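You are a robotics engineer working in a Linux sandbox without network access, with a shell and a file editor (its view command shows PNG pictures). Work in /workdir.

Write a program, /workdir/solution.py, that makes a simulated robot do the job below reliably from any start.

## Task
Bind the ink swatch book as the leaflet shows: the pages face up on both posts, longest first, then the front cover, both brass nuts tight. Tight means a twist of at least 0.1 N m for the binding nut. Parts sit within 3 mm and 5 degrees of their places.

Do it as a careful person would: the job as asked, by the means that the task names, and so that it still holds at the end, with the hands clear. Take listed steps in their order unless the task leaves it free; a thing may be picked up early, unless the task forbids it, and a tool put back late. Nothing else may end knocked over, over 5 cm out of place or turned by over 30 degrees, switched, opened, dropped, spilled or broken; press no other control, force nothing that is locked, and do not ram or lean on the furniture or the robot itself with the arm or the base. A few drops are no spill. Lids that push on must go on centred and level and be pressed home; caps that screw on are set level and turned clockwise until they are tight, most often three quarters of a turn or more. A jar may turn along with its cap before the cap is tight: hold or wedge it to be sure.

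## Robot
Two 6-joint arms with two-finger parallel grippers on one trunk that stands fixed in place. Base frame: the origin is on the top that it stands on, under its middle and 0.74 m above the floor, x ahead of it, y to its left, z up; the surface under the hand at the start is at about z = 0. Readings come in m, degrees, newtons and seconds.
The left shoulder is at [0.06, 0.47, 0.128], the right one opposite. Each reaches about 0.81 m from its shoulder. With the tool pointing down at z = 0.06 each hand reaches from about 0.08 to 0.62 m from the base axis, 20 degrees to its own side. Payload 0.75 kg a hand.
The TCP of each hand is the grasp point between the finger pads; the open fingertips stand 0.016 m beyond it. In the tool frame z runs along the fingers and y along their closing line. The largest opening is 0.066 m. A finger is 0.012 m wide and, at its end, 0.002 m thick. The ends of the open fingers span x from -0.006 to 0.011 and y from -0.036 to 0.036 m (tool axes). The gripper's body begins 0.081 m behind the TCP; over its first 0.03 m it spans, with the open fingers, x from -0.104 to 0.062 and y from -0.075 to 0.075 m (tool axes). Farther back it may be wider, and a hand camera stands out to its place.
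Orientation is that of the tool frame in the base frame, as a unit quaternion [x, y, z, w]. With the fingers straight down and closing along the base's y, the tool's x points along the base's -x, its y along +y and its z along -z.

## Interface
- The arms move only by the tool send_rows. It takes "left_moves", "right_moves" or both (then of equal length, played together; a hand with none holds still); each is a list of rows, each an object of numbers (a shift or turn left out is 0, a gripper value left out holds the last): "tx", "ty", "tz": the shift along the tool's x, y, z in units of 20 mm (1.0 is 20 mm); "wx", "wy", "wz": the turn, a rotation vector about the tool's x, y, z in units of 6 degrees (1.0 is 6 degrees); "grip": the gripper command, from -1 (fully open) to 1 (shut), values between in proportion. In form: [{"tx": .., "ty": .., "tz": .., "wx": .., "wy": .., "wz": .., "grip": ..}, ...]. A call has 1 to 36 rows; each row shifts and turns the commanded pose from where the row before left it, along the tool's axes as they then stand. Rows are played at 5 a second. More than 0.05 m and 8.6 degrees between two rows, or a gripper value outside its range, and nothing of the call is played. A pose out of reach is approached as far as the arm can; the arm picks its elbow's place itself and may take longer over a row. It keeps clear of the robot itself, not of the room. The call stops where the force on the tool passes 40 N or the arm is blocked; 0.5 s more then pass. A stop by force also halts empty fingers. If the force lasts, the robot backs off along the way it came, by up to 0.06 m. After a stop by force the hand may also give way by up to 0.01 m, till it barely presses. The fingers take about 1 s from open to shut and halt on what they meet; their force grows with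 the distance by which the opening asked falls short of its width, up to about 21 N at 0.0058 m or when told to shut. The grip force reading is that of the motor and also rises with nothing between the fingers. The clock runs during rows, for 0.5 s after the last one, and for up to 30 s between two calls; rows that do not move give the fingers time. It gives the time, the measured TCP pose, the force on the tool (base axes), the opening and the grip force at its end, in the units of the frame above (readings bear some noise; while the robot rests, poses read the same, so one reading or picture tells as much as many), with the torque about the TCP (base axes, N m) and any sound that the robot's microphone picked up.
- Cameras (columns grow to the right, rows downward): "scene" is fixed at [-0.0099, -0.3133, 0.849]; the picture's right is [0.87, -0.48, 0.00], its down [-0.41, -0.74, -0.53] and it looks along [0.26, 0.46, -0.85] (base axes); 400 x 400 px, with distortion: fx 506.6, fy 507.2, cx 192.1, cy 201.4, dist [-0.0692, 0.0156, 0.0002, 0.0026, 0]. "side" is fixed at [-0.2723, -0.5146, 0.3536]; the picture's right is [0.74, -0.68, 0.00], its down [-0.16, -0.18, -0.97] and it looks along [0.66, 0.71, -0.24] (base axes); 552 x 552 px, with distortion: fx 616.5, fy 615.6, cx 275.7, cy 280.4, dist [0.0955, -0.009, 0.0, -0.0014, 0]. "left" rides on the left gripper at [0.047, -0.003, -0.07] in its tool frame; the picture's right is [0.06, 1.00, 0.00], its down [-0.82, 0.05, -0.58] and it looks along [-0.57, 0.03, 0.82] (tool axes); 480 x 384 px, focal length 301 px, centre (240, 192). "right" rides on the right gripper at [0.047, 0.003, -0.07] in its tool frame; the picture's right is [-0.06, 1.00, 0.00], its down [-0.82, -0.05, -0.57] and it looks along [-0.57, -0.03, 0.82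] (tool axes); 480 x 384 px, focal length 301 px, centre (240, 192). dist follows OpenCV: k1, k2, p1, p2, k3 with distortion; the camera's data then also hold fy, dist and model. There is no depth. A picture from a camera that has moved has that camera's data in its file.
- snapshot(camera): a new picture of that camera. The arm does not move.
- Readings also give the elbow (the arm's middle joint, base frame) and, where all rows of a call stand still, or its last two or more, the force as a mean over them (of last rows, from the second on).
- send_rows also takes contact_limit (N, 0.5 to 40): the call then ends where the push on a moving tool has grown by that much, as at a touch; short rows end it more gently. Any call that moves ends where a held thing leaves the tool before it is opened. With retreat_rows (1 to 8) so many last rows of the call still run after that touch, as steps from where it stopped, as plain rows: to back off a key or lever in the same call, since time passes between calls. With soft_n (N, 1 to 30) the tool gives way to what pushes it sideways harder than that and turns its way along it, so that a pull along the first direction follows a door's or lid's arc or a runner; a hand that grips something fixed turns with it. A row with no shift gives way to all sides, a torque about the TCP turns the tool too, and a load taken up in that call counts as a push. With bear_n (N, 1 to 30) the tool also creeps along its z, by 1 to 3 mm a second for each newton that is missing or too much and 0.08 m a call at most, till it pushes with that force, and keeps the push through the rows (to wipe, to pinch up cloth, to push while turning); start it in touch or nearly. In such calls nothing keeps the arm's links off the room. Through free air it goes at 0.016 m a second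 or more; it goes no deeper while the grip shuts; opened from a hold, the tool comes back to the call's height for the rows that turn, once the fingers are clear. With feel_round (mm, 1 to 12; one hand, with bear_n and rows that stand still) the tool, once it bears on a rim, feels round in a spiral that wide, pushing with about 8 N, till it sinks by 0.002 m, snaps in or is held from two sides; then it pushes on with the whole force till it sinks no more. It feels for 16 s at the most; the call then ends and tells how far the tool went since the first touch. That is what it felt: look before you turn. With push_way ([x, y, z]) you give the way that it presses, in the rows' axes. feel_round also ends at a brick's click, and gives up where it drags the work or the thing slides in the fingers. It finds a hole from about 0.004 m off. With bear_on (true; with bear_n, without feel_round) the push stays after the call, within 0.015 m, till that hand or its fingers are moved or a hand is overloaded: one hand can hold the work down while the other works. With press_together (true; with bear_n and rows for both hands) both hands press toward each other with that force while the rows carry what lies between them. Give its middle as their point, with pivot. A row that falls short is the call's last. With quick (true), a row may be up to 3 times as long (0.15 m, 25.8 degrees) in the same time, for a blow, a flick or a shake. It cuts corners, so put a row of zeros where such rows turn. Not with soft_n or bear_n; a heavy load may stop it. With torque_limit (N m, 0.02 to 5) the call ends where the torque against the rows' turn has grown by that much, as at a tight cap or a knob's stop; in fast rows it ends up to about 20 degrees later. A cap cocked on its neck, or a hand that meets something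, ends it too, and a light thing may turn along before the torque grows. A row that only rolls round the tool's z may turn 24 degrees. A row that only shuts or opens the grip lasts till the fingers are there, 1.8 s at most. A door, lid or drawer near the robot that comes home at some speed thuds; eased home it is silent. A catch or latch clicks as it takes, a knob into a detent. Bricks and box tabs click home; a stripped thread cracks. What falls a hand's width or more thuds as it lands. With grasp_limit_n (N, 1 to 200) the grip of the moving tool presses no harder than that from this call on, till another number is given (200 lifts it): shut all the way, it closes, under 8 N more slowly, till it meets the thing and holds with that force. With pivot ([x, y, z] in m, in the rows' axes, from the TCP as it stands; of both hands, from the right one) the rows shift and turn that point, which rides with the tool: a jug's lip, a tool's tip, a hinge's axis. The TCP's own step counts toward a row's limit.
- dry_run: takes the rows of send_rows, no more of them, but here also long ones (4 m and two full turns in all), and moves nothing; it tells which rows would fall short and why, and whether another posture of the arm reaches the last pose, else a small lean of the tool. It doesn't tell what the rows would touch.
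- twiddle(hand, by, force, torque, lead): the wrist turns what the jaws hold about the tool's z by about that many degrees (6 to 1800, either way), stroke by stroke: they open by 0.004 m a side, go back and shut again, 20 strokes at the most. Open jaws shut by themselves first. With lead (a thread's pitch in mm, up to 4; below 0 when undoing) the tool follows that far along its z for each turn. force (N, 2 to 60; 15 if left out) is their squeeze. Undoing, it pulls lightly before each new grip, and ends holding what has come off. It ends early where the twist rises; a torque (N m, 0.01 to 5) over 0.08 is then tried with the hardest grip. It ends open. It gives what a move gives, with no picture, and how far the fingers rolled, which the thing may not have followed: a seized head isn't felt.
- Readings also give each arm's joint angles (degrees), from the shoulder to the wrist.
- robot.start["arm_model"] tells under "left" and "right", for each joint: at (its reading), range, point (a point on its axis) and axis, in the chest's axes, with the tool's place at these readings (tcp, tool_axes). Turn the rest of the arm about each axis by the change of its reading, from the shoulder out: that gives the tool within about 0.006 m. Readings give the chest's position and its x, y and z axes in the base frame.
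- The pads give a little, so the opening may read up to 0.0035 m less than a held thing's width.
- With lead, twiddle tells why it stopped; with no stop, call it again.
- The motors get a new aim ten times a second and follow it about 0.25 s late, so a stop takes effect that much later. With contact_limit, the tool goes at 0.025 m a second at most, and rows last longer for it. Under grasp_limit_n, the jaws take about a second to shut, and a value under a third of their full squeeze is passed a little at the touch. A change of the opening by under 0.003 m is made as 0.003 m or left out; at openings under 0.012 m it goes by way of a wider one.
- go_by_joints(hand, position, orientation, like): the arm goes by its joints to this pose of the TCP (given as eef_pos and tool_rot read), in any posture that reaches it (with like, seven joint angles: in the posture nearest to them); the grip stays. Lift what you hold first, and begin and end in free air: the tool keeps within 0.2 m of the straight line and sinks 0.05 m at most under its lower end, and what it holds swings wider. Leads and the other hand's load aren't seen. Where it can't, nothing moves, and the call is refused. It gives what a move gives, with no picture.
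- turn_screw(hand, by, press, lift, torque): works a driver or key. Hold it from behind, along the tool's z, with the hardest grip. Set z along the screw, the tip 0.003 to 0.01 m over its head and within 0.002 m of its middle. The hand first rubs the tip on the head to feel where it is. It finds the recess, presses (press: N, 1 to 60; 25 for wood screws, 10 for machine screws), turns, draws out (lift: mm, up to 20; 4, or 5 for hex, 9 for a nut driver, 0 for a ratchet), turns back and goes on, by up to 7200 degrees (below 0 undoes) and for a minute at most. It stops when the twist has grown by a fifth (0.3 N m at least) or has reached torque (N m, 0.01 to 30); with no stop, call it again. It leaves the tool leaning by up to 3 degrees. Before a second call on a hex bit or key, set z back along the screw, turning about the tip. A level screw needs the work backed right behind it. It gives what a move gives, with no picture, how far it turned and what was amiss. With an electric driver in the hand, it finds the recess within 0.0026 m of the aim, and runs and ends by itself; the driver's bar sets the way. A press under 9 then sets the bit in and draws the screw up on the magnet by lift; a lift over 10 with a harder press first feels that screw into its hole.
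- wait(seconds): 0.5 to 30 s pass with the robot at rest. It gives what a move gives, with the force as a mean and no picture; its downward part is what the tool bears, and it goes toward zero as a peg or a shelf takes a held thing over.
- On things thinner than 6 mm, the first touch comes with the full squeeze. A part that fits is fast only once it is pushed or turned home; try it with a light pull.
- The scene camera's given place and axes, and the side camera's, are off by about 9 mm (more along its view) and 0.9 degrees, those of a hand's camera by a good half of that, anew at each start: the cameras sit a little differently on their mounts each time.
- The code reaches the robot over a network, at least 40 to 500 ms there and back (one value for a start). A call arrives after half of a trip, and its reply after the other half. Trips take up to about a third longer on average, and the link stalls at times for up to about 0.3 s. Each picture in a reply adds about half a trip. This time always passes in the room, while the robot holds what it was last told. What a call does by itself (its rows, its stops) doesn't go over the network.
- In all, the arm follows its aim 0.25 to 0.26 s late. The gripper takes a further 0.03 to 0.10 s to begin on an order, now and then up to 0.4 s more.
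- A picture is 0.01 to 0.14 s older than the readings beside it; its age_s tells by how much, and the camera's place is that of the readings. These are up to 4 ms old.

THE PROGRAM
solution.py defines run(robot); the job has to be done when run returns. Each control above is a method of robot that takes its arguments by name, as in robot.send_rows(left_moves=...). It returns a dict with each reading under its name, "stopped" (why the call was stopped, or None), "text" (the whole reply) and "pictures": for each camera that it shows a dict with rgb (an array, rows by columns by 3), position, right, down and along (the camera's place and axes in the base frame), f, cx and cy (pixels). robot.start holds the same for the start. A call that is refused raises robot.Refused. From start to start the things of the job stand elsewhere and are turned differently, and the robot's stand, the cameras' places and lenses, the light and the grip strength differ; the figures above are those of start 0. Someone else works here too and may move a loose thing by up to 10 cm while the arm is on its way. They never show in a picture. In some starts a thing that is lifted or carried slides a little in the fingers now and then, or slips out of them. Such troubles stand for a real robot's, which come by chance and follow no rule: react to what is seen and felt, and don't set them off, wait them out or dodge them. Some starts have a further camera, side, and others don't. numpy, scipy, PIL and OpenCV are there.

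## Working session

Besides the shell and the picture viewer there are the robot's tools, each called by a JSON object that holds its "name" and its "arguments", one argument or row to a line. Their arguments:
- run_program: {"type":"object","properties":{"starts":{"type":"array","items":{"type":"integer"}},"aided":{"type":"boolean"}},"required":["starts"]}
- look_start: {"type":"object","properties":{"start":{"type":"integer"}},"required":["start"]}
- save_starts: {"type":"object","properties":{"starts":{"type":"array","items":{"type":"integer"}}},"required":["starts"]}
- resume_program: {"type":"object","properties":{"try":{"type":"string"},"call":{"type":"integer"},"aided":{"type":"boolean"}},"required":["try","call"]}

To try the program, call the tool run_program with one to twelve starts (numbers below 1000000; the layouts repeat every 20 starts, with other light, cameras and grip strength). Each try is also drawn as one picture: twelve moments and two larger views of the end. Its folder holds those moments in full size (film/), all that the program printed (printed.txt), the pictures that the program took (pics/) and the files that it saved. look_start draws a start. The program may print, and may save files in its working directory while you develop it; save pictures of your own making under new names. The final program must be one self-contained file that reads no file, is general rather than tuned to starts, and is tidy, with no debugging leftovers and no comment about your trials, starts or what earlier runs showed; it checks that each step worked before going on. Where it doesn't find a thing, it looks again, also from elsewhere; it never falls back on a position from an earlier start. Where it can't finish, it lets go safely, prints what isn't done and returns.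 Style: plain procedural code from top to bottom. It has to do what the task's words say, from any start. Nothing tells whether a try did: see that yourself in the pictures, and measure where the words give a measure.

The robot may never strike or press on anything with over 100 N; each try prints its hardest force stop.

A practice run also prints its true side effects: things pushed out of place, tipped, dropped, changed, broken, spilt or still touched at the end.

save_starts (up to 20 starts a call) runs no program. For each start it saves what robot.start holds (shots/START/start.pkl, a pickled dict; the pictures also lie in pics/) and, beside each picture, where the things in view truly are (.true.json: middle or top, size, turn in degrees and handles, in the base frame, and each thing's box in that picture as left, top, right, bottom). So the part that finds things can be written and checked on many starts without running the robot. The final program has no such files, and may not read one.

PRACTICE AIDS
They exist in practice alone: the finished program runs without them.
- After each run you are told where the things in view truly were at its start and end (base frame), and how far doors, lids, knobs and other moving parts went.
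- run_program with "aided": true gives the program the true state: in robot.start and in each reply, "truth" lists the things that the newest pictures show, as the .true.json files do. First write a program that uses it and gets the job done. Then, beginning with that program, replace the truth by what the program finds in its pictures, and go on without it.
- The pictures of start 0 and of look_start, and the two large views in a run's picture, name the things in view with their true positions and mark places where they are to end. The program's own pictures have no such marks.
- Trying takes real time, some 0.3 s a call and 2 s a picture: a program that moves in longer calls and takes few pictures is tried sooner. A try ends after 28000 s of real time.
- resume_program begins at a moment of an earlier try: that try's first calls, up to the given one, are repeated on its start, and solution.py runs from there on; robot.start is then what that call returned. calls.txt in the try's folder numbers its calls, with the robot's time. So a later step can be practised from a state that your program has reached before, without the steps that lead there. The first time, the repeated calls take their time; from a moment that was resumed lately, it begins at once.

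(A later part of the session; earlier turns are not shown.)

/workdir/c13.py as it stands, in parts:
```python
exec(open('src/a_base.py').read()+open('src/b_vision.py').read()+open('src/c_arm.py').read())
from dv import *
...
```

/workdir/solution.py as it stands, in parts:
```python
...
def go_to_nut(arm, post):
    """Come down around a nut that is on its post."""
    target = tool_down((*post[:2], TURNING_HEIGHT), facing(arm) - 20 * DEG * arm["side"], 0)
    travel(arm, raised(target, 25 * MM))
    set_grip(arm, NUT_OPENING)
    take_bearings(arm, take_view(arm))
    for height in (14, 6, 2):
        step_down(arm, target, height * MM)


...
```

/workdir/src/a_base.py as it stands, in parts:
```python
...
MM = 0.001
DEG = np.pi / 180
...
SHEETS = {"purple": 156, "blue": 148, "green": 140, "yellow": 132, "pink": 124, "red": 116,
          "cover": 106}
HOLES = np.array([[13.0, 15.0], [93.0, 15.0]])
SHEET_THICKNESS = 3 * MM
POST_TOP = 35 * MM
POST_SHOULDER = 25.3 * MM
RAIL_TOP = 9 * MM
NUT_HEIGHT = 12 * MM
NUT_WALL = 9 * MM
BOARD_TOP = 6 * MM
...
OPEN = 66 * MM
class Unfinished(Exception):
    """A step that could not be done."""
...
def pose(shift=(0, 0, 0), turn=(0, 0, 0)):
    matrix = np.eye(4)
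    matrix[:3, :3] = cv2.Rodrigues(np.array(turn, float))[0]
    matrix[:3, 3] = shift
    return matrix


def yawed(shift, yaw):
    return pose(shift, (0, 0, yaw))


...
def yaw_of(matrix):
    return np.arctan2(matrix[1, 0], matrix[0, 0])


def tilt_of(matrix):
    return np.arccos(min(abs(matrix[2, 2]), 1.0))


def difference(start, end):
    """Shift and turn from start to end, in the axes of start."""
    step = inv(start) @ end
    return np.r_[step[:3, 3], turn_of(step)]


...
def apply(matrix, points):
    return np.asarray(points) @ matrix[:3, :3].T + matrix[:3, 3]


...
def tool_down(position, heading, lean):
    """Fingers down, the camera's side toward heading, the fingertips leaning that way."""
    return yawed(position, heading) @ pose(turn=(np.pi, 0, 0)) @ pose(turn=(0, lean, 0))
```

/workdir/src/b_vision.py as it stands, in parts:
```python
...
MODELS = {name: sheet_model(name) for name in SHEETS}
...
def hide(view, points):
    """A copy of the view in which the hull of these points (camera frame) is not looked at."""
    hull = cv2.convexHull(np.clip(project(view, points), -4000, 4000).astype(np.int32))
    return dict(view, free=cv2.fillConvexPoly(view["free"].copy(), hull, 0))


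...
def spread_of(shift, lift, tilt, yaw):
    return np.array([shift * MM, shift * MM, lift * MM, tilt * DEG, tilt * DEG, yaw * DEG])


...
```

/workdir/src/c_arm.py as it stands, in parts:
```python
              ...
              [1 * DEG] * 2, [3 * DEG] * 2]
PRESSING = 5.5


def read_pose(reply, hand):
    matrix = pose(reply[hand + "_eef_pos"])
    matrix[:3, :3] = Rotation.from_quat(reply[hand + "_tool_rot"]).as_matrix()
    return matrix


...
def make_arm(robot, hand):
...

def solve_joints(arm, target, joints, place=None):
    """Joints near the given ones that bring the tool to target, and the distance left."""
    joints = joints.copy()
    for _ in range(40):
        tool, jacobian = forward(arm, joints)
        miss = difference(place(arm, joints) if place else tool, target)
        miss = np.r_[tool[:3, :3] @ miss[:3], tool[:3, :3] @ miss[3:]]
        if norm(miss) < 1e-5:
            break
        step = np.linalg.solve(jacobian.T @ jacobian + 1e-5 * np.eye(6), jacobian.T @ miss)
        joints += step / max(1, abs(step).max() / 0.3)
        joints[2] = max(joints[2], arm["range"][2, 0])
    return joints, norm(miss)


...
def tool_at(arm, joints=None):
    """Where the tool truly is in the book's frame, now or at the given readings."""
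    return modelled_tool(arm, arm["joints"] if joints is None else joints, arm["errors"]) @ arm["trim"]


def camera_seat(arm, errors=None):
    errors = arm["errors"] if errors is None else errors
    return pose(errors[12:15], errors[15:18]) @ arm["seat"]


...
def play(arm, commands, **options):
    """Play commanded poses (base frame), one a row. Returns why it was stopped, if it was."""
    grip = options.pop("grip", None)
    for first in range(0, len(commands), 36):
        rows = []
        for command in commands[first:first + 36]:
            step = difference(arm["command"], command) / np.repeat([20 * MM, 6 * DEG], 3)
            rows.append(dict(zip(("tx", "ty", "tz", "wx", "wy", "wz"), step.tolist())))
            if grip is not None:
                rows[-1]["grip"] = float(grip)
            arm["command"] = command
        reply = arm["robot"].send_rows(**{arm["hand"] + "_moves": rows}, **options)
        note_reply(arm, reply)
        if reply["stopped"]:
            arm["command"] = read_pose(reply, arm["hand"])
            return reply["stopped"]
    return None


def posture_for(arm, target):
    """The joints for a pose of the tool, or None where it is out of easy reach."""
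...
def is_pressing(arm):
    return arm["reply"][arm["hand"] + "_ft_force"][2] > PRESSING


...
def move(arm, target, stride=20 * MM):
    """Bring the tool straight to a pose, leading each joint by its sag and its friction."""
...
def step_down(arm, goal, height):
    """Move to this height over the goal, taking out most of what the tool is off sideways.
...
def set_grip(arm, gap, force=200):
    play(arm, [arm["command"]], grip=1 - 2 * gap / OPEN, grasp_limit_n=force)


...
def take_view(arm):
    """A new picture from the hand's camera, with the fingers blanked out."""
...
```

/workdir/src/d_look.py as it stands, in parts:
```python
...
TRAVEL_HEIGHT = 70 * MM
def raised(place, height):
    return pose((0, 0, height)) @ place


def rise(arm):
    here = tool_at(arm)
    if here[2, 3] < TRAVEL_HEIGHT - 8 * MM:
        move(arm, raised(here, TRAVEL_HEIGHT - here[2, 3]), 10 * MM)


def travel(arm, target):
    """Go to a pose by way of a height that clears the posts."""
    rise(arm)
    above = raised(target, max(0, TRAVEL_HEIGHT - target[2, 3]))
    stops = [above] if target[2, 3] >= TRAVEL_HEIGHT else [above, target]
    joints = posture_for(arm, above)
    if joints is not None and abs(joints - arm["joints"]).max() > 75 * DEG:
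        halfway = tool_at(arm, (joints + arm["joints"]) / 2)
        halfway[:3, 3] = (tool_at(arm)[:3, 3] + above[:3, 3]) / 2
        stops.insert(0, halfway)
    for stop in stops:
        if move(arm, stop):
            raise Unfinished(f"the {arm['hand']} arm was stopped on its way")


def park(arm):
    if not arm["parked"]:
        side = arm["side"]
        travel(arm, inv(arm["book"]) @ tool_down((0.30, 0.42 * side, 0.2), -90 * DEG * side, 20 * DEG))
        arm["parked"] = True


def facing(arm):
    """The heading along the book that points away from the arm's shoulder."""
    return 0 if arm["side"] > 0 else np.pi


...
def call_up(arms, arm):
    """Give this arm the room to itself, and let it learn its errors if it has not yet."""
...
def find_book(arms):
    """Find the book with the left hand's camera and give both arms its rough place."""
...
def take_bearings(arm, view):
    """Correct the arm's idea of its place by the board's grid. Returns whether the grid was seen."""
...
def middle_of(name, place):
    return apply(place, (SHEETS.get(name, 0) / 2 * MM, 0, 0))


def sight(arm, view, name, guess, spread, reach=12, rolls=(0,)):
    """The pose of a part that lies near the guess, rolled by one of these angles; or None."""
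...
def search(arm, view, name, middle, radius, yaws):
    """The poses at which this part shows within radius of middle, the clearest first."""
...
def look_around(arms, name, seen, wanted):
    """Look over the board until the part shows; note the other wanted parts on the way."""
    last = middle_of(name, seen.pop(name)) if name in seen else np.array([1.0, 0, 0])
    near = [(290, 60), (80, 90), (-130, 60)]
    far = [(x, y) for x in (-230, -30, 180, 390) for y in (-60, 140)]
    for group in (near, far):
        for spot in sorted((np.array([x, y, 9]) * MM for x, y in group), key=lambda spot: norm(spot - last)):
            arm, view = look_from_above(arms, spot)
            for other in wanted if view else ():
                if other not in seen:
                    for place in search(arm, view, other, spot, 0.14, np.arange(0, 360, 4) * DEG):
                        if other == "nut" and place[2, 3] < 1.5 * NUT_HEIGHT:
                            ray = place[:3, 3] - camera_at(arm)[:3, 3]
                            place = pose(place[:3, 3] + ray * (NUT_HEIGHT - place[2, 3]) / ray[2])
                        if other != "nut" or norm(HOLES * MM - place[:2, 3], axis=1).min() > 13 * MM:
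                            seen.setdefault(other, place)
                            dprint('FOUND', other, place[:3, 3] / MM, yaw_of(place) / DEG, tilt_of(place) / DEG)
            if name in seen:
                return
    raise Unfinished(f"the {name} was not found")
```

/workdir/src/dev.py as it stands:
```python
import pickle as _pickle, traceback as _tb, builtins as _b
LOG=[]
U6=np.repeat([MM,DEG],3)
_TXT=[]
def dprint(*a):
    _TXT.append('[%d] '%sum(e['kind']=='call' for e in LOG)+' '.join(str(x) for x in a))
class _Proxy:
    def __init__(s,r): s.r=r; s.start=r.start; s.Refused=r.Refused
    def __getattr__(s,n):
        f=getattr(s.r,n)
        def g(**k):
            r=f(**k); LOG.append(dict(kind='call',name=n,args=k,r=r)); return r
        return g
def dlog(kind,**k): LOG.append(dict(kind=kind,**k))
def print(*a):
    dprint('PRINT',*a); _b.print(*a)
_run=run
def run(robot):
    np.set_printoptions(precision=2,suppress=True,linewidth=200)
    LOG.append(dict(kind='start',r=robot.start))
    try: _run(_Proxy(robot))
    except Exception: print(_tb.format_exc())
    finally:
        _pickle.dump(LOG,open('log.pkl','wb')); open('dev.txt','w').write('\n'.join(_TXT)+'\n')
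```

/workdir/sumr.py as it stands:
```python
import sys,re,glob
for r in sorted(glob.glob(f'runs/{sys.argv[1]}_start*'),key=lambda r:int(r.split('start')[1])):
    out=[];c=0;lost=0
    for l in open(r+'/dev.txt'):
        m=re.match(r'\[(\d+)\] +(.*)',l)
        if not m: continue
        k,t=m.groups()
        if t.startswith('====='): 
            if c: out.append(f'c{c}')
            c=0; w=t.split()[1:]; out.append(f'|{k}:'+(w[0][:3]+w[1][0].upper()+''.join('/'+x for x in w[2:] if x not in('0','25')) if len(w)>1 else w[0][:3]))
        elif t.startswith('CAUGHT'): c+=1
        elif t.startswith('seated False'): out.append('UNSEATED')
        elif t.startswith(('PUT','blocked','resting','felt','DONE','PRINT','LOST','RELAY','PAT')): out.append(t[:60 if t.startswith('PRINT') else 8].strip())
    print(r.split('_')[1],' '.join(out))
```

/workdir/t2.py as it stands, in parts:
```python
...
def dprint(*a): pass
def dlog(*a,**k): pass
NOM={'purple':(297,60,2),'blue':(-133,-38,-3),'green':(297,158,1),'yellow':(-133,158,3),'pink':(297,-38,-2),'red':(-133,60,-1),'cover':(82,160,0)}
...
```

```bash
cd /workdir && cat > c44.py <<'E'
import glob,re,numpy as np,sys
np.set_printoptions(precision=2,suppress=True,linewidth=190)
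for r in sorted(glob.glob(sys.argv[1])):
    F=[];S=[];C=[];last=None
    for l in open(r+'/dev.txt'):
        m=re.search(r'holes \[(.*?)\] rel \S+ \[(.*?)\]',l)
        if m:
            o=np.array(m[1].split(),float); f=float(m[2].split(',')[2]); last=o
            if min(o[2],o[5])>39: F.append(f)
        if 'CAUGHT' in l: C.append(last)
        m=re.search(r'seated True \[(.*?)\]',l)
        if m: S.append(np.array(m[1].split(),float))
    if S: S=np.array(S); print(r[5:],'fz',np.percentile(F,(10,50,90,100)),'seated mean',S.mean(0)[[0,1,3,4]],'sd',S.std(0)[[0,1]],'caught mean',np.mean(C,0)[[0,1,4]] if C else '',len(C))
E
python3 c44.py 'runs/02[34]_start*'
```

```text
Traceback (most recent call last):
  File "/workdir/c44.py", line 13, in <module>
    if S: S=np.array(S); print(r[5:],'fz',np.percentile(F,(10,50,90,100)),'seated mean',S.mean(0)[[0,1,3,4]],'sd',S.std(0)[[0,1]],'caught mean',np.mean(C,0)[[0,1,4]] if C else '',len(C))
                                          ~~~~~~~~~~~~~^^^^^^^^^^^^^^^^^^
IndexError: index -1 is out of bounds for axis 0 with size 0
```

```bash
cd /workdir && python3 c44.py 'runs/024_start*'; grep -m3 holes runs/023_start3/dev.txt
```

```text
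024_start1 fz [-1.78  1.5   2.44  3.  ] seated mean [-0.01  0.34 -0.01  0.41] sd [0.65 0.63] caught mean [-0.09  0.49  0.39] 7
024_start12 fz [-2.42  1.45  2.14  3.2 ] seated mean [-0.39  0.48 -0.4   0.58] sd [0.33 0.5 ] caught mean [-0.22  0.18  0.27] 5
024_start13 fz [-1.2   1.35  2.45  2.9 ] seated mean [-0.16  0.32 -0.17  0.37] sd [0.65 0.47] caught mean [-0.13  0.39  0.41] 5
024_start5 fz [-2.62  1.7   2.64  2.9 ] seated mean [0.02 0.12 0.02 0.29] sd [0.49 0.59] caught mean [-0.39  0.88  0.82] 8
024_start7 fz [-2.95  1.7   2.6   2.9 ] seated mean [0.03 0.23 0.03 0.27] sd [0.71 0.83] caught mean [-0.07  0.23  0.11] 4
024_start8 fz [-3.5  1.8  2.7  3.2] seated mean [0.04 0.   0.04 0.21] sd [0.5  0.42] caught mean [0.58 0.4  0.48] 8
[35]   holes [ 0.87  0.37 53.55  0.87  0.46 53.82] short 0.0 rel 10.5 [0.0, -1.2, 2.6]
[37]   holes [-0.03 -0.67 48.73 -0.03 -0.58 48.72] short -0.6 rel 10.5 [-0.6, 0.1, 0.8]
[39]   holes [ 0.27  0.89 44.77  0.27  1.19 44.41] short 0.1 rel 10.7 [0.4, 0.2, 1.2]
```

```bash
cd /workdir && cp -r src src_024 && python3 - <<'E'
import re
def sub(path,a,b,n=1):
    s=open(path).read(); assert s.count(a)>=1,(path,a); open(path,'w').write(s.replace(a,b) if n==0 else s.replace(a,b,n))
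sub('src/c_arm.py','''PRESSING = 5.5
''','''PRESSING = 5.5
STRAIGHTEST_ELBOW = 18 * DEG
''')
sub('src/c_arm.py','''def solve_joints(arm, target, joints, place=None):''','''def joint_step(jacobian, miss):
    return np.linalg.solve(jacobian.T @ jacobian + 1e-5 * np.eye(6), jacobian.T @ miss)


def solve_joints(arm, target, joints, place=None):''')
sub('src/c_arm.py','''        if norm(miss) < 1e-5:
            break
        step = np.linalg.solve(jacobian.T @ jacobian + 1e-5 * np.eye(6), jacobian.T @ miss)
        joints += step / max(1, abs(step).max() / 0.3)
        joints[2] = max(joints[2], arm["range"][2, 0])
''','''        step = joint_step(jacobian, miss)
        bend = STRAIGHTEST_ELBOW - joints[2]
        if step[2] < bend:
            step = joint_step(jacobian * (1, 1, 0, 1, 1, 1), miss - jacobian[:, 2] * bend)
            step[2] = bend
        joints += step / max(1, abs(step).max() / 0.3)
        if norm(step) < 1e-4:
            break
''')
sub('src/c_arm.py','''        if reply["stopped"]:
            arm["command"] = read_pose(reply, arm["hand"])
            return reply["stopped"]
''','''        if reply["stopped"] or "out of reach" in reply["text"]:
            arm["command"] = read_pose(reply, arm["hand"])
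            dprint('STOP', (reply["stopped"] or "out of reach")[:90]) if 'torque' not in str(reply['stopped']) else 0
            return reply["stopped"] or "out of reach"
''')
sub('src/d_look.py','''def rise(arm):
    here = tool_at(arm)
    if here[2, 3] < TRAVEL_HEIGHT - 8 * MM:
        move(arm, raised(here, TRAVEL_HEIGHT - here[2, 3]), 10 * MM)
''','''def rise(arm):
    for _ in range(2):
        here = tool_at(arm)
        if here[2, 3] < TRAVEL_HEIGHT - 8 * MM:
            move(arm, raised(here, TRAVEL_HEIGHT - here[2, 3]), 10 * MM)
''')
sub('src/d_look.py','''        if move(arm, stop):
            raise Unfinished(f"the {arm['hand']} arm was stopped on its way")
''','''        stopped = move(arm, stop)
        if stopped and ("out of reach" in stopped or "left the tool" in stopped):
            stopped = move(arm, stop)
        if stopped and "out of reach" not in stopped:
            raise Unfinished(f"the {arm['hand']} arm was stopped on its way")
''')
sub('src/d_look.py','''                    for place in search(arm, view, other, spot, 0.14, np.arange(0, 360, 4) * DEG):
''','''                    found = search(arm, view, other, spot, 0.14, np.arange(0, 360, 4) * DEG)
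                    for place in found if other != "nut" else sorted(found, key=lambda place: norm(place[:2, 3])):
''')
E
cat > src/e_sheets.py <<'E'


# ---------------------------------------------------------------- taking hold of parts

SHEET_FORCE = 14
NUT_OPENING = 40 * MM
FINGERTIPS = np.array([(x, y, 16) for x in (8.4, -1.55) for y in (-26, 26)]) * MM


def seat_of(name):
    """The height of a sheet's top face in the bound book."""
    return (list(SHEETS).index(name) + 2) * SHEET_THICKNESS


def grip_on_sheet(name, place, heading, lean, shift):
    """The tool's pose in a sheet's frame, across its long edges.

    The tips reach below it where there is room, but not so far that they would
    land on the stack before the sheet is past the posts' shoulders.
    """
    on_rails = abs(middle_of(name, place)[2] - RAIL_TOP - SHEET_THICKNESS) < 2.5 * MM and tilt_of(place) < 3 * DEG
    overhang = min(4.5 * MM if on_rails else MM, POST_SHOULDER + 0.7 * MM - seat_of(name))
    tool = tool_down((0, 0, 0), heading, lean)
    tips = apply(tool, FINGERTIPS)
    along = (SHEETS[name] / 2 - 6 * np.cos(heading) + shift) * MM
    return pose((along - tips[:, 0].mean(), 0, -SHEET_THICKNESS - overhang - tips[:, 2].min())) @ tool


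def turning_heading(arm):
    return facing(arm) - 20 * DEG * arm["side"]


def grip_on_nut(arm, place, lean):
    """The tool's pose in a nut's frame: upright, or leaning away from the shoulder for more reach."""
    x, y, _ = place[:3, 3] - apply(inv(arm["book"]), arm["points"][0])
    heading = np.arctan2(y, x) if lean else turning_heading(arm)
    return tool_down((0, 0, -NUT_WALL / 2), heading, lean) @ pose((0, 0, -11 * MM))


def grips_on(arm, name, place, shift):
    """Ways to hold a part, the best first. shift: how far from a sheet's middle (mm) to begin."""
    if name == "nut":
        return [grip_on_nut(arm, place, lean * DEG) for lean in (0, 12, 25)]
    ways = [(0, 25), (0, 10), (180, 10), (180, 0), (180, 25)]
    if tilt_of(place) > 8 * DEG or middle_of(name, place)[2] < 7 * MM:
        ways.insert(4, ways.pop(0))
    return [grip_on_sheet(name, place, facing(arm) + turn * DEG, lean * DEG, along)
            for along in (shift, -20, 20, -35, 35) for turn, lean in ways]


def choose_grip(arms, name, place, goal, shift):
    """An arm and a grip that reach the part both where it is and at its goal; or None, None."""
    for grips in zip(*(grips_on(arm, name, place, shift) for arm in arms)):
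        choices = []
        for arm, grip in zip(arms, grips):
            postures = [posture_for(arm, raised(at @ grip, height))
                        for at in (place, goal) for height in (0, 55 * MM)]
            if all(joints is not None for joints in postures):
                bend = min(joints[2] for joints in postures) + (0 if arm["parked"] else 10 * DEG)
                choices.append((bend, arm, grip))
        if choices:
            return max(choices, key=lambda choice: choice[0])[1:]
    return None, None


def look_closely(arm, name, place, grip):
    """Hover over a part. Returns its pose as seen from there, or None if it is gone."""
    middle = middle_of(name, place)
    level = yawed(middle, yaw_of(place)) @ pose(-middle_of(name, np.eye(4)))
    travel(arm, raised(level @ grip, 45 * MM))
    found = search(arm, take_view(arm), name, middle, 25 * MM, yaw_of(place) + np.arange(-12, 13, 3) * DEG)
    return found[0] if found else None


def approach(arm, name, place, grip):
    """Lower the open fingers around a part, looking on the way. Returns its pose if they got there."""
    if norm(difference(tool_at(arm), place @ grip)[3:]) > 8 * DEG:
        travel(arm, raised(place @ grip, 45 * MM))
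    for height in (18, 8, 3, 0):
        short = step_down(arm, place @ grip, height * MM)
        if is_pressing(arm) and short + height * MM > 7 * MM:
            dprint('  blocked', height, short / MM)
            return None
        if height in (18, 3):
            place = sight(arm, take_view(arm), name, place, spread_of(3, 3, 2, 2))
            if place is None:
                return None
    for _ in range(3):
        miss = tool_at(arm)[:3, 3] - (place @ grip)[:3, 3]
        dprint('  grasp miss', miss / MM)
        if is_pressing(arm):
            dprint('  resting')
            step_down(arm, place @ grip, miss[2])
            break
        if abs(miss[2]) < 0.8 * MM and norm(miss[:2]) < 2 * MM:
            break
        step_down(arm, place @ grip, 0.3 * miss[2])
    return place


def is_holding(arm, name):
    return arm["gap"] > (18 if name == "nut" else 45) * MM


def track(arm, name, held):
    """Look at the held part and the board. Returns the part's pose in the tool's frame, or None."""
    if not is_holding(arm, name):
        return None
    view = take_view(arm)
    guess = tool_at(arm) @ held
    place = sight(arm, view, name, guess, spread_of(3, 3, 3, 3))
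    if place is None:
        found = search(arm, view, name, middle_of(name, guess), 20 * MM,
                       yaw_of(guess) + np.arange(-9, 10, 3) * DEG)
        if not found:
            return None
        place = found[0]
    held = inv(tool_at(arm)) @ place
    low, high = MODELS[name].min(axis=0) - 2 * MM, MODELS[name].max(axis=0) + 2 * MM
    depth = NUT_HEIGHT if name == "nut" else SHEET_THICKNESS
    corners = [(x, y, z) for x in (low[0], high[0]) for y in (low[1], high[1]) for z in (0, -depth)]
    take_bearings(arm, hide(view, apply(inv(camera_seat(arm)) @ held, corners)))
    return held


def put_back(arm, name, taken_at):
    """Bring a part that is still in the fingers back to just above where it was taken."""
    if is_holding(arm, name):
        dprint('  PUT BACK')
        travel(arm, raised(taken_at, 4 * MM))


# ---------------------------------------------------------------- the sheets

def hole_offsets(place):
    """Where a sheet's holes are, counted from the feet of the posts."""
    return apply(place, POSTS) - POSTS


def is_on_posts(place):
    offsets = hole_offsets(place)
    return norm(offsets[:, :2], axis=1).max() < 2.7 * MM and offsets[:, 2].max() < POST_TOP + MM


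def is_seated(name, place):
    return (is_on_posts(place) and abs(hole_offsets(place)[:, 2] - seat_of(name)).max() < 2.5 * MM
            and tilt_of(place) < 3 * DEG)


def shifted_aim(aim, miss):
    """After a catch at this miss, aim a little to the other side."""
    return np.r_[np.clip(0.7 * aim[:2] - 0.4 * miss[:2], -0.8 * MM, 0.8 * MM), 0]


def thread_sheet(arm, name, held):
    """Lower the held sheet over both posts to just above its seat. Returns whether it got there.

    It may catch on the posts' tips or shoulders: it is then lifted and lowered anew.
    """
    clear = POST_TOP + SHEET_THICKNESS + 2 * MM
    if not is_on_posts(tool_at(arm) @ held):
        rise(arm)
        held = track(arm, name, held)
        if held is None:
            return False
        travel(arm, pose((0, 0, clear + 13 * MM)) @ inv(held))
    aim = np.zeros(3)
    for _ in range(60):
        held = track(arm, name, held)
        if held is None:
            return False
        place = tool_at(arm) @ held
        offsets = hole_offsets(place)
        height, miss = offsets[:, 2].max(), norm(offsets[:, :2] - aim[:2], axis=1).max()
        overhang = -apply(inv(held), FINGERTIPS)[:, 2].min() - SHEET_THICKNESS
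        release = seat_of(name) + max(overhang, 0)
        dprint('  holes', offsets.ravel() / MM, 'rel', round(release / MM, 1), arm['reply'][arm['hand'] + '_ft_force'])
        on_shoulder = height > POST_SHOULDER + SHEET_THICKNESS - MM > release + MM
        if is_on_posts(place) and height < release + 2 * MM and not on_shoulder:
            return True
        if is_pressing(arm) and height < clear + MM:
            aim = shifted_aim(aim, offsets.mean(axis=0))
            dprint('   CAUGHT', aim / MM)
            height += 4 * MM
        elif not is_on_posts(place) and height < clear + 3 * MM and miss > 1.3 * MM:
            height = max(clear + 4 * MM, height + 3 * MM)
        else:
            height = max(height - 4.5 * MM, release - 0.5 * MM)
        step_down(arm, pose(aim) @ inv(held), height)
    return False


def bind_sheet(arms, name, seen):
    """Put one sheet on the posts and see that it lies there."""
    order = list(SHEETS)
    goal = pose((0, 0, seat_of(name)))
    for shift in (0, 0, 0, -20, 20, 0, -30, 30):
        if name not in seen:
            look_around(arms, name, seen, order[order.index(name):])
        arm, grip = choose_grip(arms, name, seen[name], goal, shift)
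        if arm is None:
            raise Unfinished(f"the {name} sheet is out of reach")
        dprint('=====', name, arm['hand'], shift, round(tilt_of(grip) / DEG))
        call_up(arms, arm)
        place = look_closely(arm, name, seen[name], grip)
        if place is not None and is_seated(name, place):
            return
        if place is not None:
            seen[name] = place
            grip = choose_grip([arm], name, place, goal, shift)[1]
            if grip is None:
                continue
            place = approach(arm, name, place, grip)
        if place is not None:
            taken_at = tool_at(arm)
            set_grip(arm, 0, SHEET_FORCE)
            dprint('  gap', arm['gap'])
            threaded = thread_sheet(arm, name, inv(taken_at) @ place)
            if not threaded and tool_at(arm)[2, 3] > POST_TOP:
                put_back(arm, name, taken_at)
            set_grip(arm, OPEN)
            place = None
            if threaded:
                place = sight(arm, take_view(arm), name, goal, spread_of(3, 5, 5, 2), rolls=(0, 10, 20))
        rise(arm)
        if place is None:
            look_around(arms, name, seen, [name])
            continue
        dprint('  seated', is_seated(name, place), hole_offsets(place).ravel() / MM, seat_of(name), tilt_of(place) / DEG)
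        if is_seated(name, place):
            return
        seen[name] = place
    raise Unfinished(f"the {name} sheet could not be put on the posts")
E
cat > src/f_nuts.py <<'E'


# ---------------------------------------------------------------- the nuts

NUT_SEAT = 8 * SHEET_THICKNESS + NUT_HEIGHT
TURNING_HEIGHT = NUT_SEAT + 8 * MM
WRIST_END = 155 * DEG
SNUG, TIGHT, TIGHT_ENOUGH = 0.07, 0.15, 0.11


def thread_nut(arm, held, grip, post):
    """Slip the held nut over the post's tip, anew each time it catches. Returns whether it went on."""
    on_tip = post + (0, 0, POST_TOP + NUT_HEIGHT)
    level = pose(on_tip - grip[:3, 3]) @ grip
    rise(arm)
    held = track(arm, "nut", held)
    if held is None:
        return False
    travel(arm, raised(level @ pose(-held[:3, 3]), 15 * MM))
    aim = np.zeros(3)
    for _ in range(40):
        held = track(arm, "nut", held)
        if held is None:
            return False
        offset = (tool_at(arm) @ held)[:3, 3] - on_tip
        height, miss = offset[2], norm(offset[:2] - aim[:2])
        dprint('  nut', 0, offset / MM, held[:3, 3] / MM, arm['reply'][arm['hand'] + '_ft_force'])
        if height < -2.7 * MM and norm(offset[:2]) < 2.2 * MM:
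            return True
        if is_pressing(arm) and height < 2 * MM:
            aim = shifted_aim(aim, offset)
            dprint('   CAUGHT', aim / MM)
            height = 3 * MM
        elif height < 4 * MM and miss > 1.5 * MM:
            height = max(5 * MM, height + 3 * MM)
        else:
            height = max(height - 4.5 * MM, -4 * MM)
        step_down(arm, pose(aim) @ level @ pose(-held[:3, 3]), height)
    return False


def nut_on_post(arm, post, height):
    """Look at the post: the middle of the top of the nut on it, or None."""
    view = take_view(arm)
    take_bearings(arm, view)
    guess = pose(post + (0, 0, height))
    place = sight(arm, view, "nut", guess, spread_of(1, 3, 1, 1))
    for place in [place] if place is not None else search(arm, view, "nut", guess[:3, 3], 12 * MM, [0]):
        if norm(place[:2, 3] - post[:2]) < 3 * MM:
            return place[:3, 3]
    return None


def place_nut(arms, post, seen):
    """Put a loose nut on the post and see that it sits there."""
    goal = pose(post + (0, 0, NUT_SEAT))
    seen["nut"] = pose((82 * MM, 85 * MM, 0))
    for _ in range(6):
        look_around(arms, "nut", seen, ["nut"])
        arm, grip = choose_grip(arms, "nut", seen["nut"], goal, 0)
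        if arm is None:
            raise Unfinished("a nut is out of reach")
        dprint('===== nut', arm['hand'], round(tilt_of(grip) / DEG))
        call_up(arms, arm)
        set_grip(arm, NUT_OPENING)
        place = look_closely(arm, "nut", seen["nut"], grip)
        if place is not None:
            place = approach(arm, "nut", place, grip)
        placed = False
        if place is not None:
            taken_at = tool_at(arm)
            set_grip(arm, 0)
            dprint('  gap', arm['gap'])
            threaded = thread_nut(arm, inv(taken_at) @ place, grip, post)
            if not threaded:
                put_back(arm, "nut", taken_at)
            set_grip(arm, NUT_OPENING)
            placed = threaded and nut_on_post(arm, post, NUT_SEAT + 5 * MM) is not None
        rise(arm)
        if placed:
            return
        set_grip(arm, OPEN)
    raise Unfinished("a nut could not be put on its post")


def roll(arm, angle, step, **options):
    """Turn the wrist alone, clockwise from above. Returns why it was stopped, if it was."""
    count = int(np.ceil(abs(angle) / step))
    return play(arm, [arm["command"] @ pose(turn=(0, 0, angle * (i + 1) / count)) for i in range(count)], **options)


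def turning_pose(arm, post):
    return tool_down((*post[:2], TURNING_HEIGHT), turning_heading(arm), 0)


def go_to_nut(arms, post):
    """Bring an upright hand down around the nut on the post. Returns its arm."""
    for arm in sorted(arms, key=lambda arm: arm["parked"]):
        target = turning_pose(arm, post)
        if all(posture_for(arm, raised(target, height)) is not None for height in (0, 30 * MM)):
            call_up(arms, arm)
            travel(arm, raised(target, 25 * MM))
            set_grip(arm, NUT_OPENING)
            take_bearings(arm, take_view(arm))
            for height in (14, 6, 2):
                step_down(arm, target, height * MM)
            return arm
    raise Unfinished("a post is out of reach")


def centre_on_nut(arm, post, height):
    """Bring the open fingers around the nut on the post. Returns the height of its top, or None."""
    top = nut_on_post(arm, post, height)
    for _ in range(3):
        here = tool_at(arm)
        target = tool_down((*post[:2], TURNING_HEIGHT), yaw_of(here), 0)
        miss = here[:3, 3] - target[:3, 3]
        dprint('   centre', miss / MM, None if top is None else top / MM)
        if norm(miss[:2]) < 1.7 * MM and abs(miss[2]) < 2 * MM:
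            break
        step_down(arm, target, 0.3 * miss[2])
    return None if top is None else top[2]


def stroke(arm, post, height, angle, step, twist):
    """Grip the nut and turn it until it resists with this twist. Returns its height and whether it did."""
    if arm["joints"][5] - angle < -WRIST_END:
        roll(arm, arm["joints"][5] - WRIST_END, 23 * DEG)
    height = centre_on_nut(arm, post, height) or height
    set_grip(arm, 0)
    if abs(arm["gap"] - 22.5 * MM) > 3 * MM:
        raise Unfinished("a nut is no longer on its post")
    start, wrist = arm["command"], arm["joints"][5]
    stopped = roll(arm, angle, step, torque_limit=twist)
    resisted = "torque" in str(stopped)
    dprint('  stroke', round(height / MM, 1), resisted, round(arm['joints'][5] / DEG), arm['gap'], arm['reply'][arm['hand'] + '_ft_force'], arm['reply'][arm['hand'] + '_torque'], (tool_at(arm)[:3, 3] - post) / MM)
    set_grip(arm, NUT_OPENING)
    if stopped:
        play(arm, [start @ pose(turn=(0, 0, wrist - arm["joints"][5]))] * 2)
    return height, resisted


def run_down(arm, post):
    """Spin the nut down the thread until it bears on the cover."""
    height = NUT_SEAT + 5 * MM
    for _ in range(18):
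        height, resisted = stroke(arm, post, height, 300 * DEG, 20 * DEG, SNUG)
        if resisted and height < NUT_SEAT + 2.5 * MM:
            return
    raise Unfinished("a nut did not run down its thread")


def tighten(arm, post):
    """Short strokes until the nut holds against the full twist."""
    for twist in [TIGHT] * 6 + [TIGHT_ENOUGH] * 2:
        if stroke(arm, post, NUT_SEAT, 30 * DEG, 5 * DEG, twist)[1]:
            return
    raise Unfinished("a nut did not come tight")
E
python3 - <<'E'
s=open('/workdir/src/a_base.py').read()
s=s.replace('''SHEET_THICKNESS = 3 * MM
''','''POSTS = np.c_[HOLES, (0, 0)] * MM
SHEET_THICKNESS = 3 * MM
''');open('/workdir/src/a_base.py','w').write(s)
E
cat > src/g_main.py <<'E'


# ---------------------------------------------------------------- the job

def bind_book(arms, left_to_do):
    """Do the steps in order, striking each off the list once it is seen or felt to be done."""
    seen = {}
    find_book(arms)
    for name in SHEETS:
        st(arms)
        bind_sheet(arms, name, seen)
        left_to_do.pop(0)
    for post in POSTS:
        st(arms)
        place_nut(arms, post, seen)
        arm = go_to_nut(arms, post)
        run_down(arm, post)
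        tighten(arm, post)
        rise(arm)
        set_grip(arm, OPEN)
        left_to_do.pop(0)
    for post in POSTS:
        dprint('===== recheck')
        arm = go_to_nut(arms, post)
        tighten(arm, post)
        rise(arm)
    left_to_do.pop(0)


def clear_hands(robot, arms):
    """Open both hands and move them away from the work."""
    for arm in arms:
        try:
            if arm["gap"] < NUT_OPENING - 2 * MM or 45 * MM < arm["gap"] < OPEN - 5 * MM:
                set_grip(arm, OPEN if arm["gap"] > NUT_OPENING else NUT_OPENING)
            park(arm)
        except (Unfinished, robot.Refused) as trouble:
            print(f"The {arm['hand']} hand could not be parked: {trouble}")


def run(robot):
    arms = [make_arm(robot, hand) for hand in ("left", "right")]
    left_to_do = [f"{name} sheet" for name in SHEETS] + ["first nut", "second nut", "last check of the nuts"]
    try:
        bind_book(arms, left_to_do)
        print("The book is bound and both nuts are tight.")
    except (Unfinished, robot.Refused) as trouble:
        print(f"Stopped: {trouble}. Not done: {', '.join(left_to_do)}.")
    clear_hands(robot, arms)
E
cat >> src/dev.py <<'E'
def st(arms): dlog('state', arms=[{k: (v if not isinstance(v, (np.ndarray, list)) else v.copy()) for k, v in a.items() if k not in ('robot', 'reply')} for a in arms])
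E
cat > b.sh <<'E'
#!/bin/sh
python3 build.py src/a_base.py src/b_vision.py src/c_arm.py src/d_look.py src/e_sheets.py src/f_nuts.py src/g_main.py "$@" src/dev.py && python3 -c "import ast;ast.parse(open('solution.py').read())"
E
cat build.py; ./b.sh
cat > c45.py <<'E'
# reach coverage for moved parts
exec(open('t2.py').read())
st0=pickle.load(open('shots/0/start.pkl','rb'))
class Rb: start=st0
rng=np.random.default_rng(0)
for bc in [(0.318,0.13),(0.318,0.08),(0.368,0.18),(0.368,0.08),(0.318,0.03)]:
    arms=[make_arm(Rb,h) for h in('left','right')]
    for a in arms: a['book']=yawed((bc[0]-0.06,bc[1]+0.082,BOARD_TOP),-90*DEG)
    out={}; t=time.time()
    for n in list(SHEETS)+['nut']:
        bad=[];N=0
        while N<(16 if n!='nut' else 50):
            ang=rng.uniform(0,6.283); d=0.1*np.array([np.cos(ang),np.sin(ang),0])
            if n=='nut':
                p=pose(np.array([rng.choice([37,127])+rng.uniform(-25,25),85+rng.uniform(-25,25),12])*MM+d); goal=pose(POSTS[1]+(0,0,NUT_SEAT))
            else:
                u,v,y=NOM[n]; p=yawed(np.array([u,v,12])*MM+d,(y+rng.uniform(-30,30))*DEG)@pose((-SHEETS[n]/2*MM,0,0)); goal=pose((0,0,seat_of(n)))
            m=middle_of(n,p)/MM
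            if not(-248<m[0]<400 and -75<m[1]<195): continue
            N+=1
            if choose_grip(arms,n,p,goal,0)[0] is None: bad.append(tuple(int(q) for q in m[:2]))
        if bad: out[n]=bad
    print(bc,out,round(time.time()-t))
E
python3 c45.py
```

```text
import sys
parts=sys.argv[1:]
open('solution.py','w').write(''.join(open(p).read() for p in parts))
(0.318, 0.13) {} 5
(0.318, 0.08) {'nut': [(217, 151), (183, 151), (243, 125), (233, 75), (139, 180), (241, 40), (232, 64), (216, 102), (232, 125)]} 5
(0.368, 0.18) {'pink': [(396, -36)]} 9
(0.368, 0.08) {'nut': [(158, 154), (129, 140), (80, 189), (185, 159), (218, 161), (176, 168), (106, 182), (102, 188), (235, 84), (243, 78), (121, 190)]} 5
(0.318, 0.03) {'nut': [(92, 187), (97, 184)]} 5
```

```bash
cd /workdir && cat > c46.py <<'E'
exec(open('t2.py').read())
st0=pickle.load(open('shots/0/start.pkl','rb'))
class Rb: start=st0
bc=(0.318,0.08)
arms=[make_arm(Rb,h) for h in('left','right')]
for a in arms: a['book']=yawed((bc[0]-0.06,bc[1]+0.082,BOARD_TOP),-90*DEG)
print(arms[0]['range']/DEG)
for xy in [(217,151),(139,180)]:
    p=pose(np.array([*xy,12])*MM); goal=pose(POSTS[1]+(0,0,NUT_SEAT))
    for a in arms:
        for g in grips_on(a,'nut',p,0):
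            print(a['hand'],round(tilt_of(g)/DEG),[None if j is None else j/DEG for j in [posture_for(a,raised(at@g,h)) for at in (p,goal) for h in (0,.055)]])
E
python3 c46.py
```

```text
[[-175.  175.]
 [-104.   70.]
 [   2.  178.]
 [-175.  175.]
 [-105.  126.]
 [-175.  175.]]
left 0 [None, None, array([ 62.03,  25.17,  89.65,   0.03,  65.15, 131.97]), array([ 62.03,  21.47,  84.42,   0.03,  74.08, 131.98])]
left 12 [None, None, None, None]
left 25 [None, None, array([  63.43,   12.78,  113.84,   -6.21,   28.64, -168.21]), array([  63.43,    7.28,  109.38,   -4.77,   38.56, -169.93])]
right 0 [array([ 49.95,  44.31,  60.54,   0.04,  75.13, 119.9 ]), array([ 49.95,  41.7 ,  54.66,   0.04,  83.62, 119.9 ]), array([ 68.45,  54.85,  35.89,   0.03,  89.23, 138.41]), None]
right 12 [None, None, array([  69.93,   42.21,   60.63,   -4.48,   65.89, -158.64]), array([  69.93,   40.12,   53.79,   -4.23,   74.79, -159.36])]
right 25 [None, None, array([  71.72,   34.31,   77.98,  -12.83,   44.97, -151.01]), array([  71.72,   30.77,   73.11,  -11.3 ,   53.22, -153.34])]
left 0 [array([ 49.78,  57.7 ,  34.92,   0.04,  87.35, 119.74]), None, array([ 62.03,  25.17,  89.65,   0.03,  65.15, 131.97]), array([ 62.03,  21.47,  84.42,   0.03,  74.08, 131.98])]
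left 12 [None, None, array([  63.35,   18.42,  101.62,   -3.76,   48.3 , -164.27]), array([  63.35,   14.  ,   96.7 ,   -3.33,   57.62, -164.99])]
left 25 [None, None, array([  65.01,   13.08,  113.38,  -12.89,   29.9 , -154.98]), array([  65.01,    7.61,  108.92,  -10.04,   39.63, -158.44])]
right 0 [None, None, array([ 68.45,  54.85,  35.89,   0.03,  89.23, 138.41]), None]
right 12 [None, None, array([  69.73,   42.06,   60.91,   -3.88,   65.57, -161.6 ]), array([  69.73,   39.95,   54.1 ,   -3.67,   74.46, -162.22])]
right 25 [None, None, array([  71.28,   34.05,   78.45,  -11.25,   44.19, -154.84]), array([  71.28,   30.48,   73.59,   -9.87,   52.48, -156.9 ])]
```

```bash
cd /workdir && python3 - <<'E'
def sub(path,a,b,n=1):
    s=open(path).read(); assert s.count(a)>=1,(path,a); open(path,'w').write(s.replace(a,b) if n==0 else s.replace(a,b,n))
sub('src/e_sheets.py','''def turning_heading(arm):
    return facing(arm) - 20 * DEG * arm["side"]


def grip_on_nut(arm, place, lean):
    """The tool's pose in a nut's frame: upright, or leaning away from the shoulder for more reach."""
    x, y, _ = place[:3, 3] - apply(inv(arm["book"]), arm["points"][0])
    heading = np.arctan2(y, x) if lean else turning_heading(arm)
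    return tool_down((0, 0, -NUT_WALL / 2), heading, lean) @ pose((0, 0, -11 * MM))
''','''def grip_on_nut(heading, lean):
    """The tool's pose in a nut's frame, with the fingers' ends on its knurled wall."""
    return tool_down((0, 0, -NUT_WALL / 2), heading, lean) @ pose((0, 0, -11 * MM))
''')
sub('src/e_sheets.py','''        return [grip_on_nut(arm, place, lean * DEG) for lean in (0, 12, 25)]
''','''        return [grip_on_nut(facing(arm) + arm["side"] * turn * DEG, lean * DEG)
                for turn, lean in ((-20, 0), (0, 25), (12, 25), (24, 25))]
''')
sub('src/f_nuts.py','''def turning_pose(arm, post):
    return tool_down((*post[:2], TURNING_HEIGHT), turning_heading(arm), 0)


''','')
sub('src/f_nuts.py','''target = turning_pose(arm, post)''','''target = tool_down((*post[:2], TURNING_HEIGHT), facing(arm) - 20 * DEG * arm["side"], 0)''')
E
python3 c45.py
```

```text
(0.318, 0.13) {} 6
(0.318, 0.08) {} 5
(0.368, 0.18) {'pink': [(396, -36)]} 9
(0.368, 0.08) {} 5
(0.318, 0.03) {} 5
```

```bash
cd /workdir && ./b.sh && sed -i "s/'RELAY','PAT'/'STOP','STAGE','PAT'/; s/t\[:60 if t.startswith('PRINT') else 8\]/t[:60 if t.startswith('PRINT') else 8] if not t.startswith('STOP') else 'STOP:'+t.split(': ')[-1][:22].replace(' ','_')/" sumr.py
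```

```text
(no output)
```

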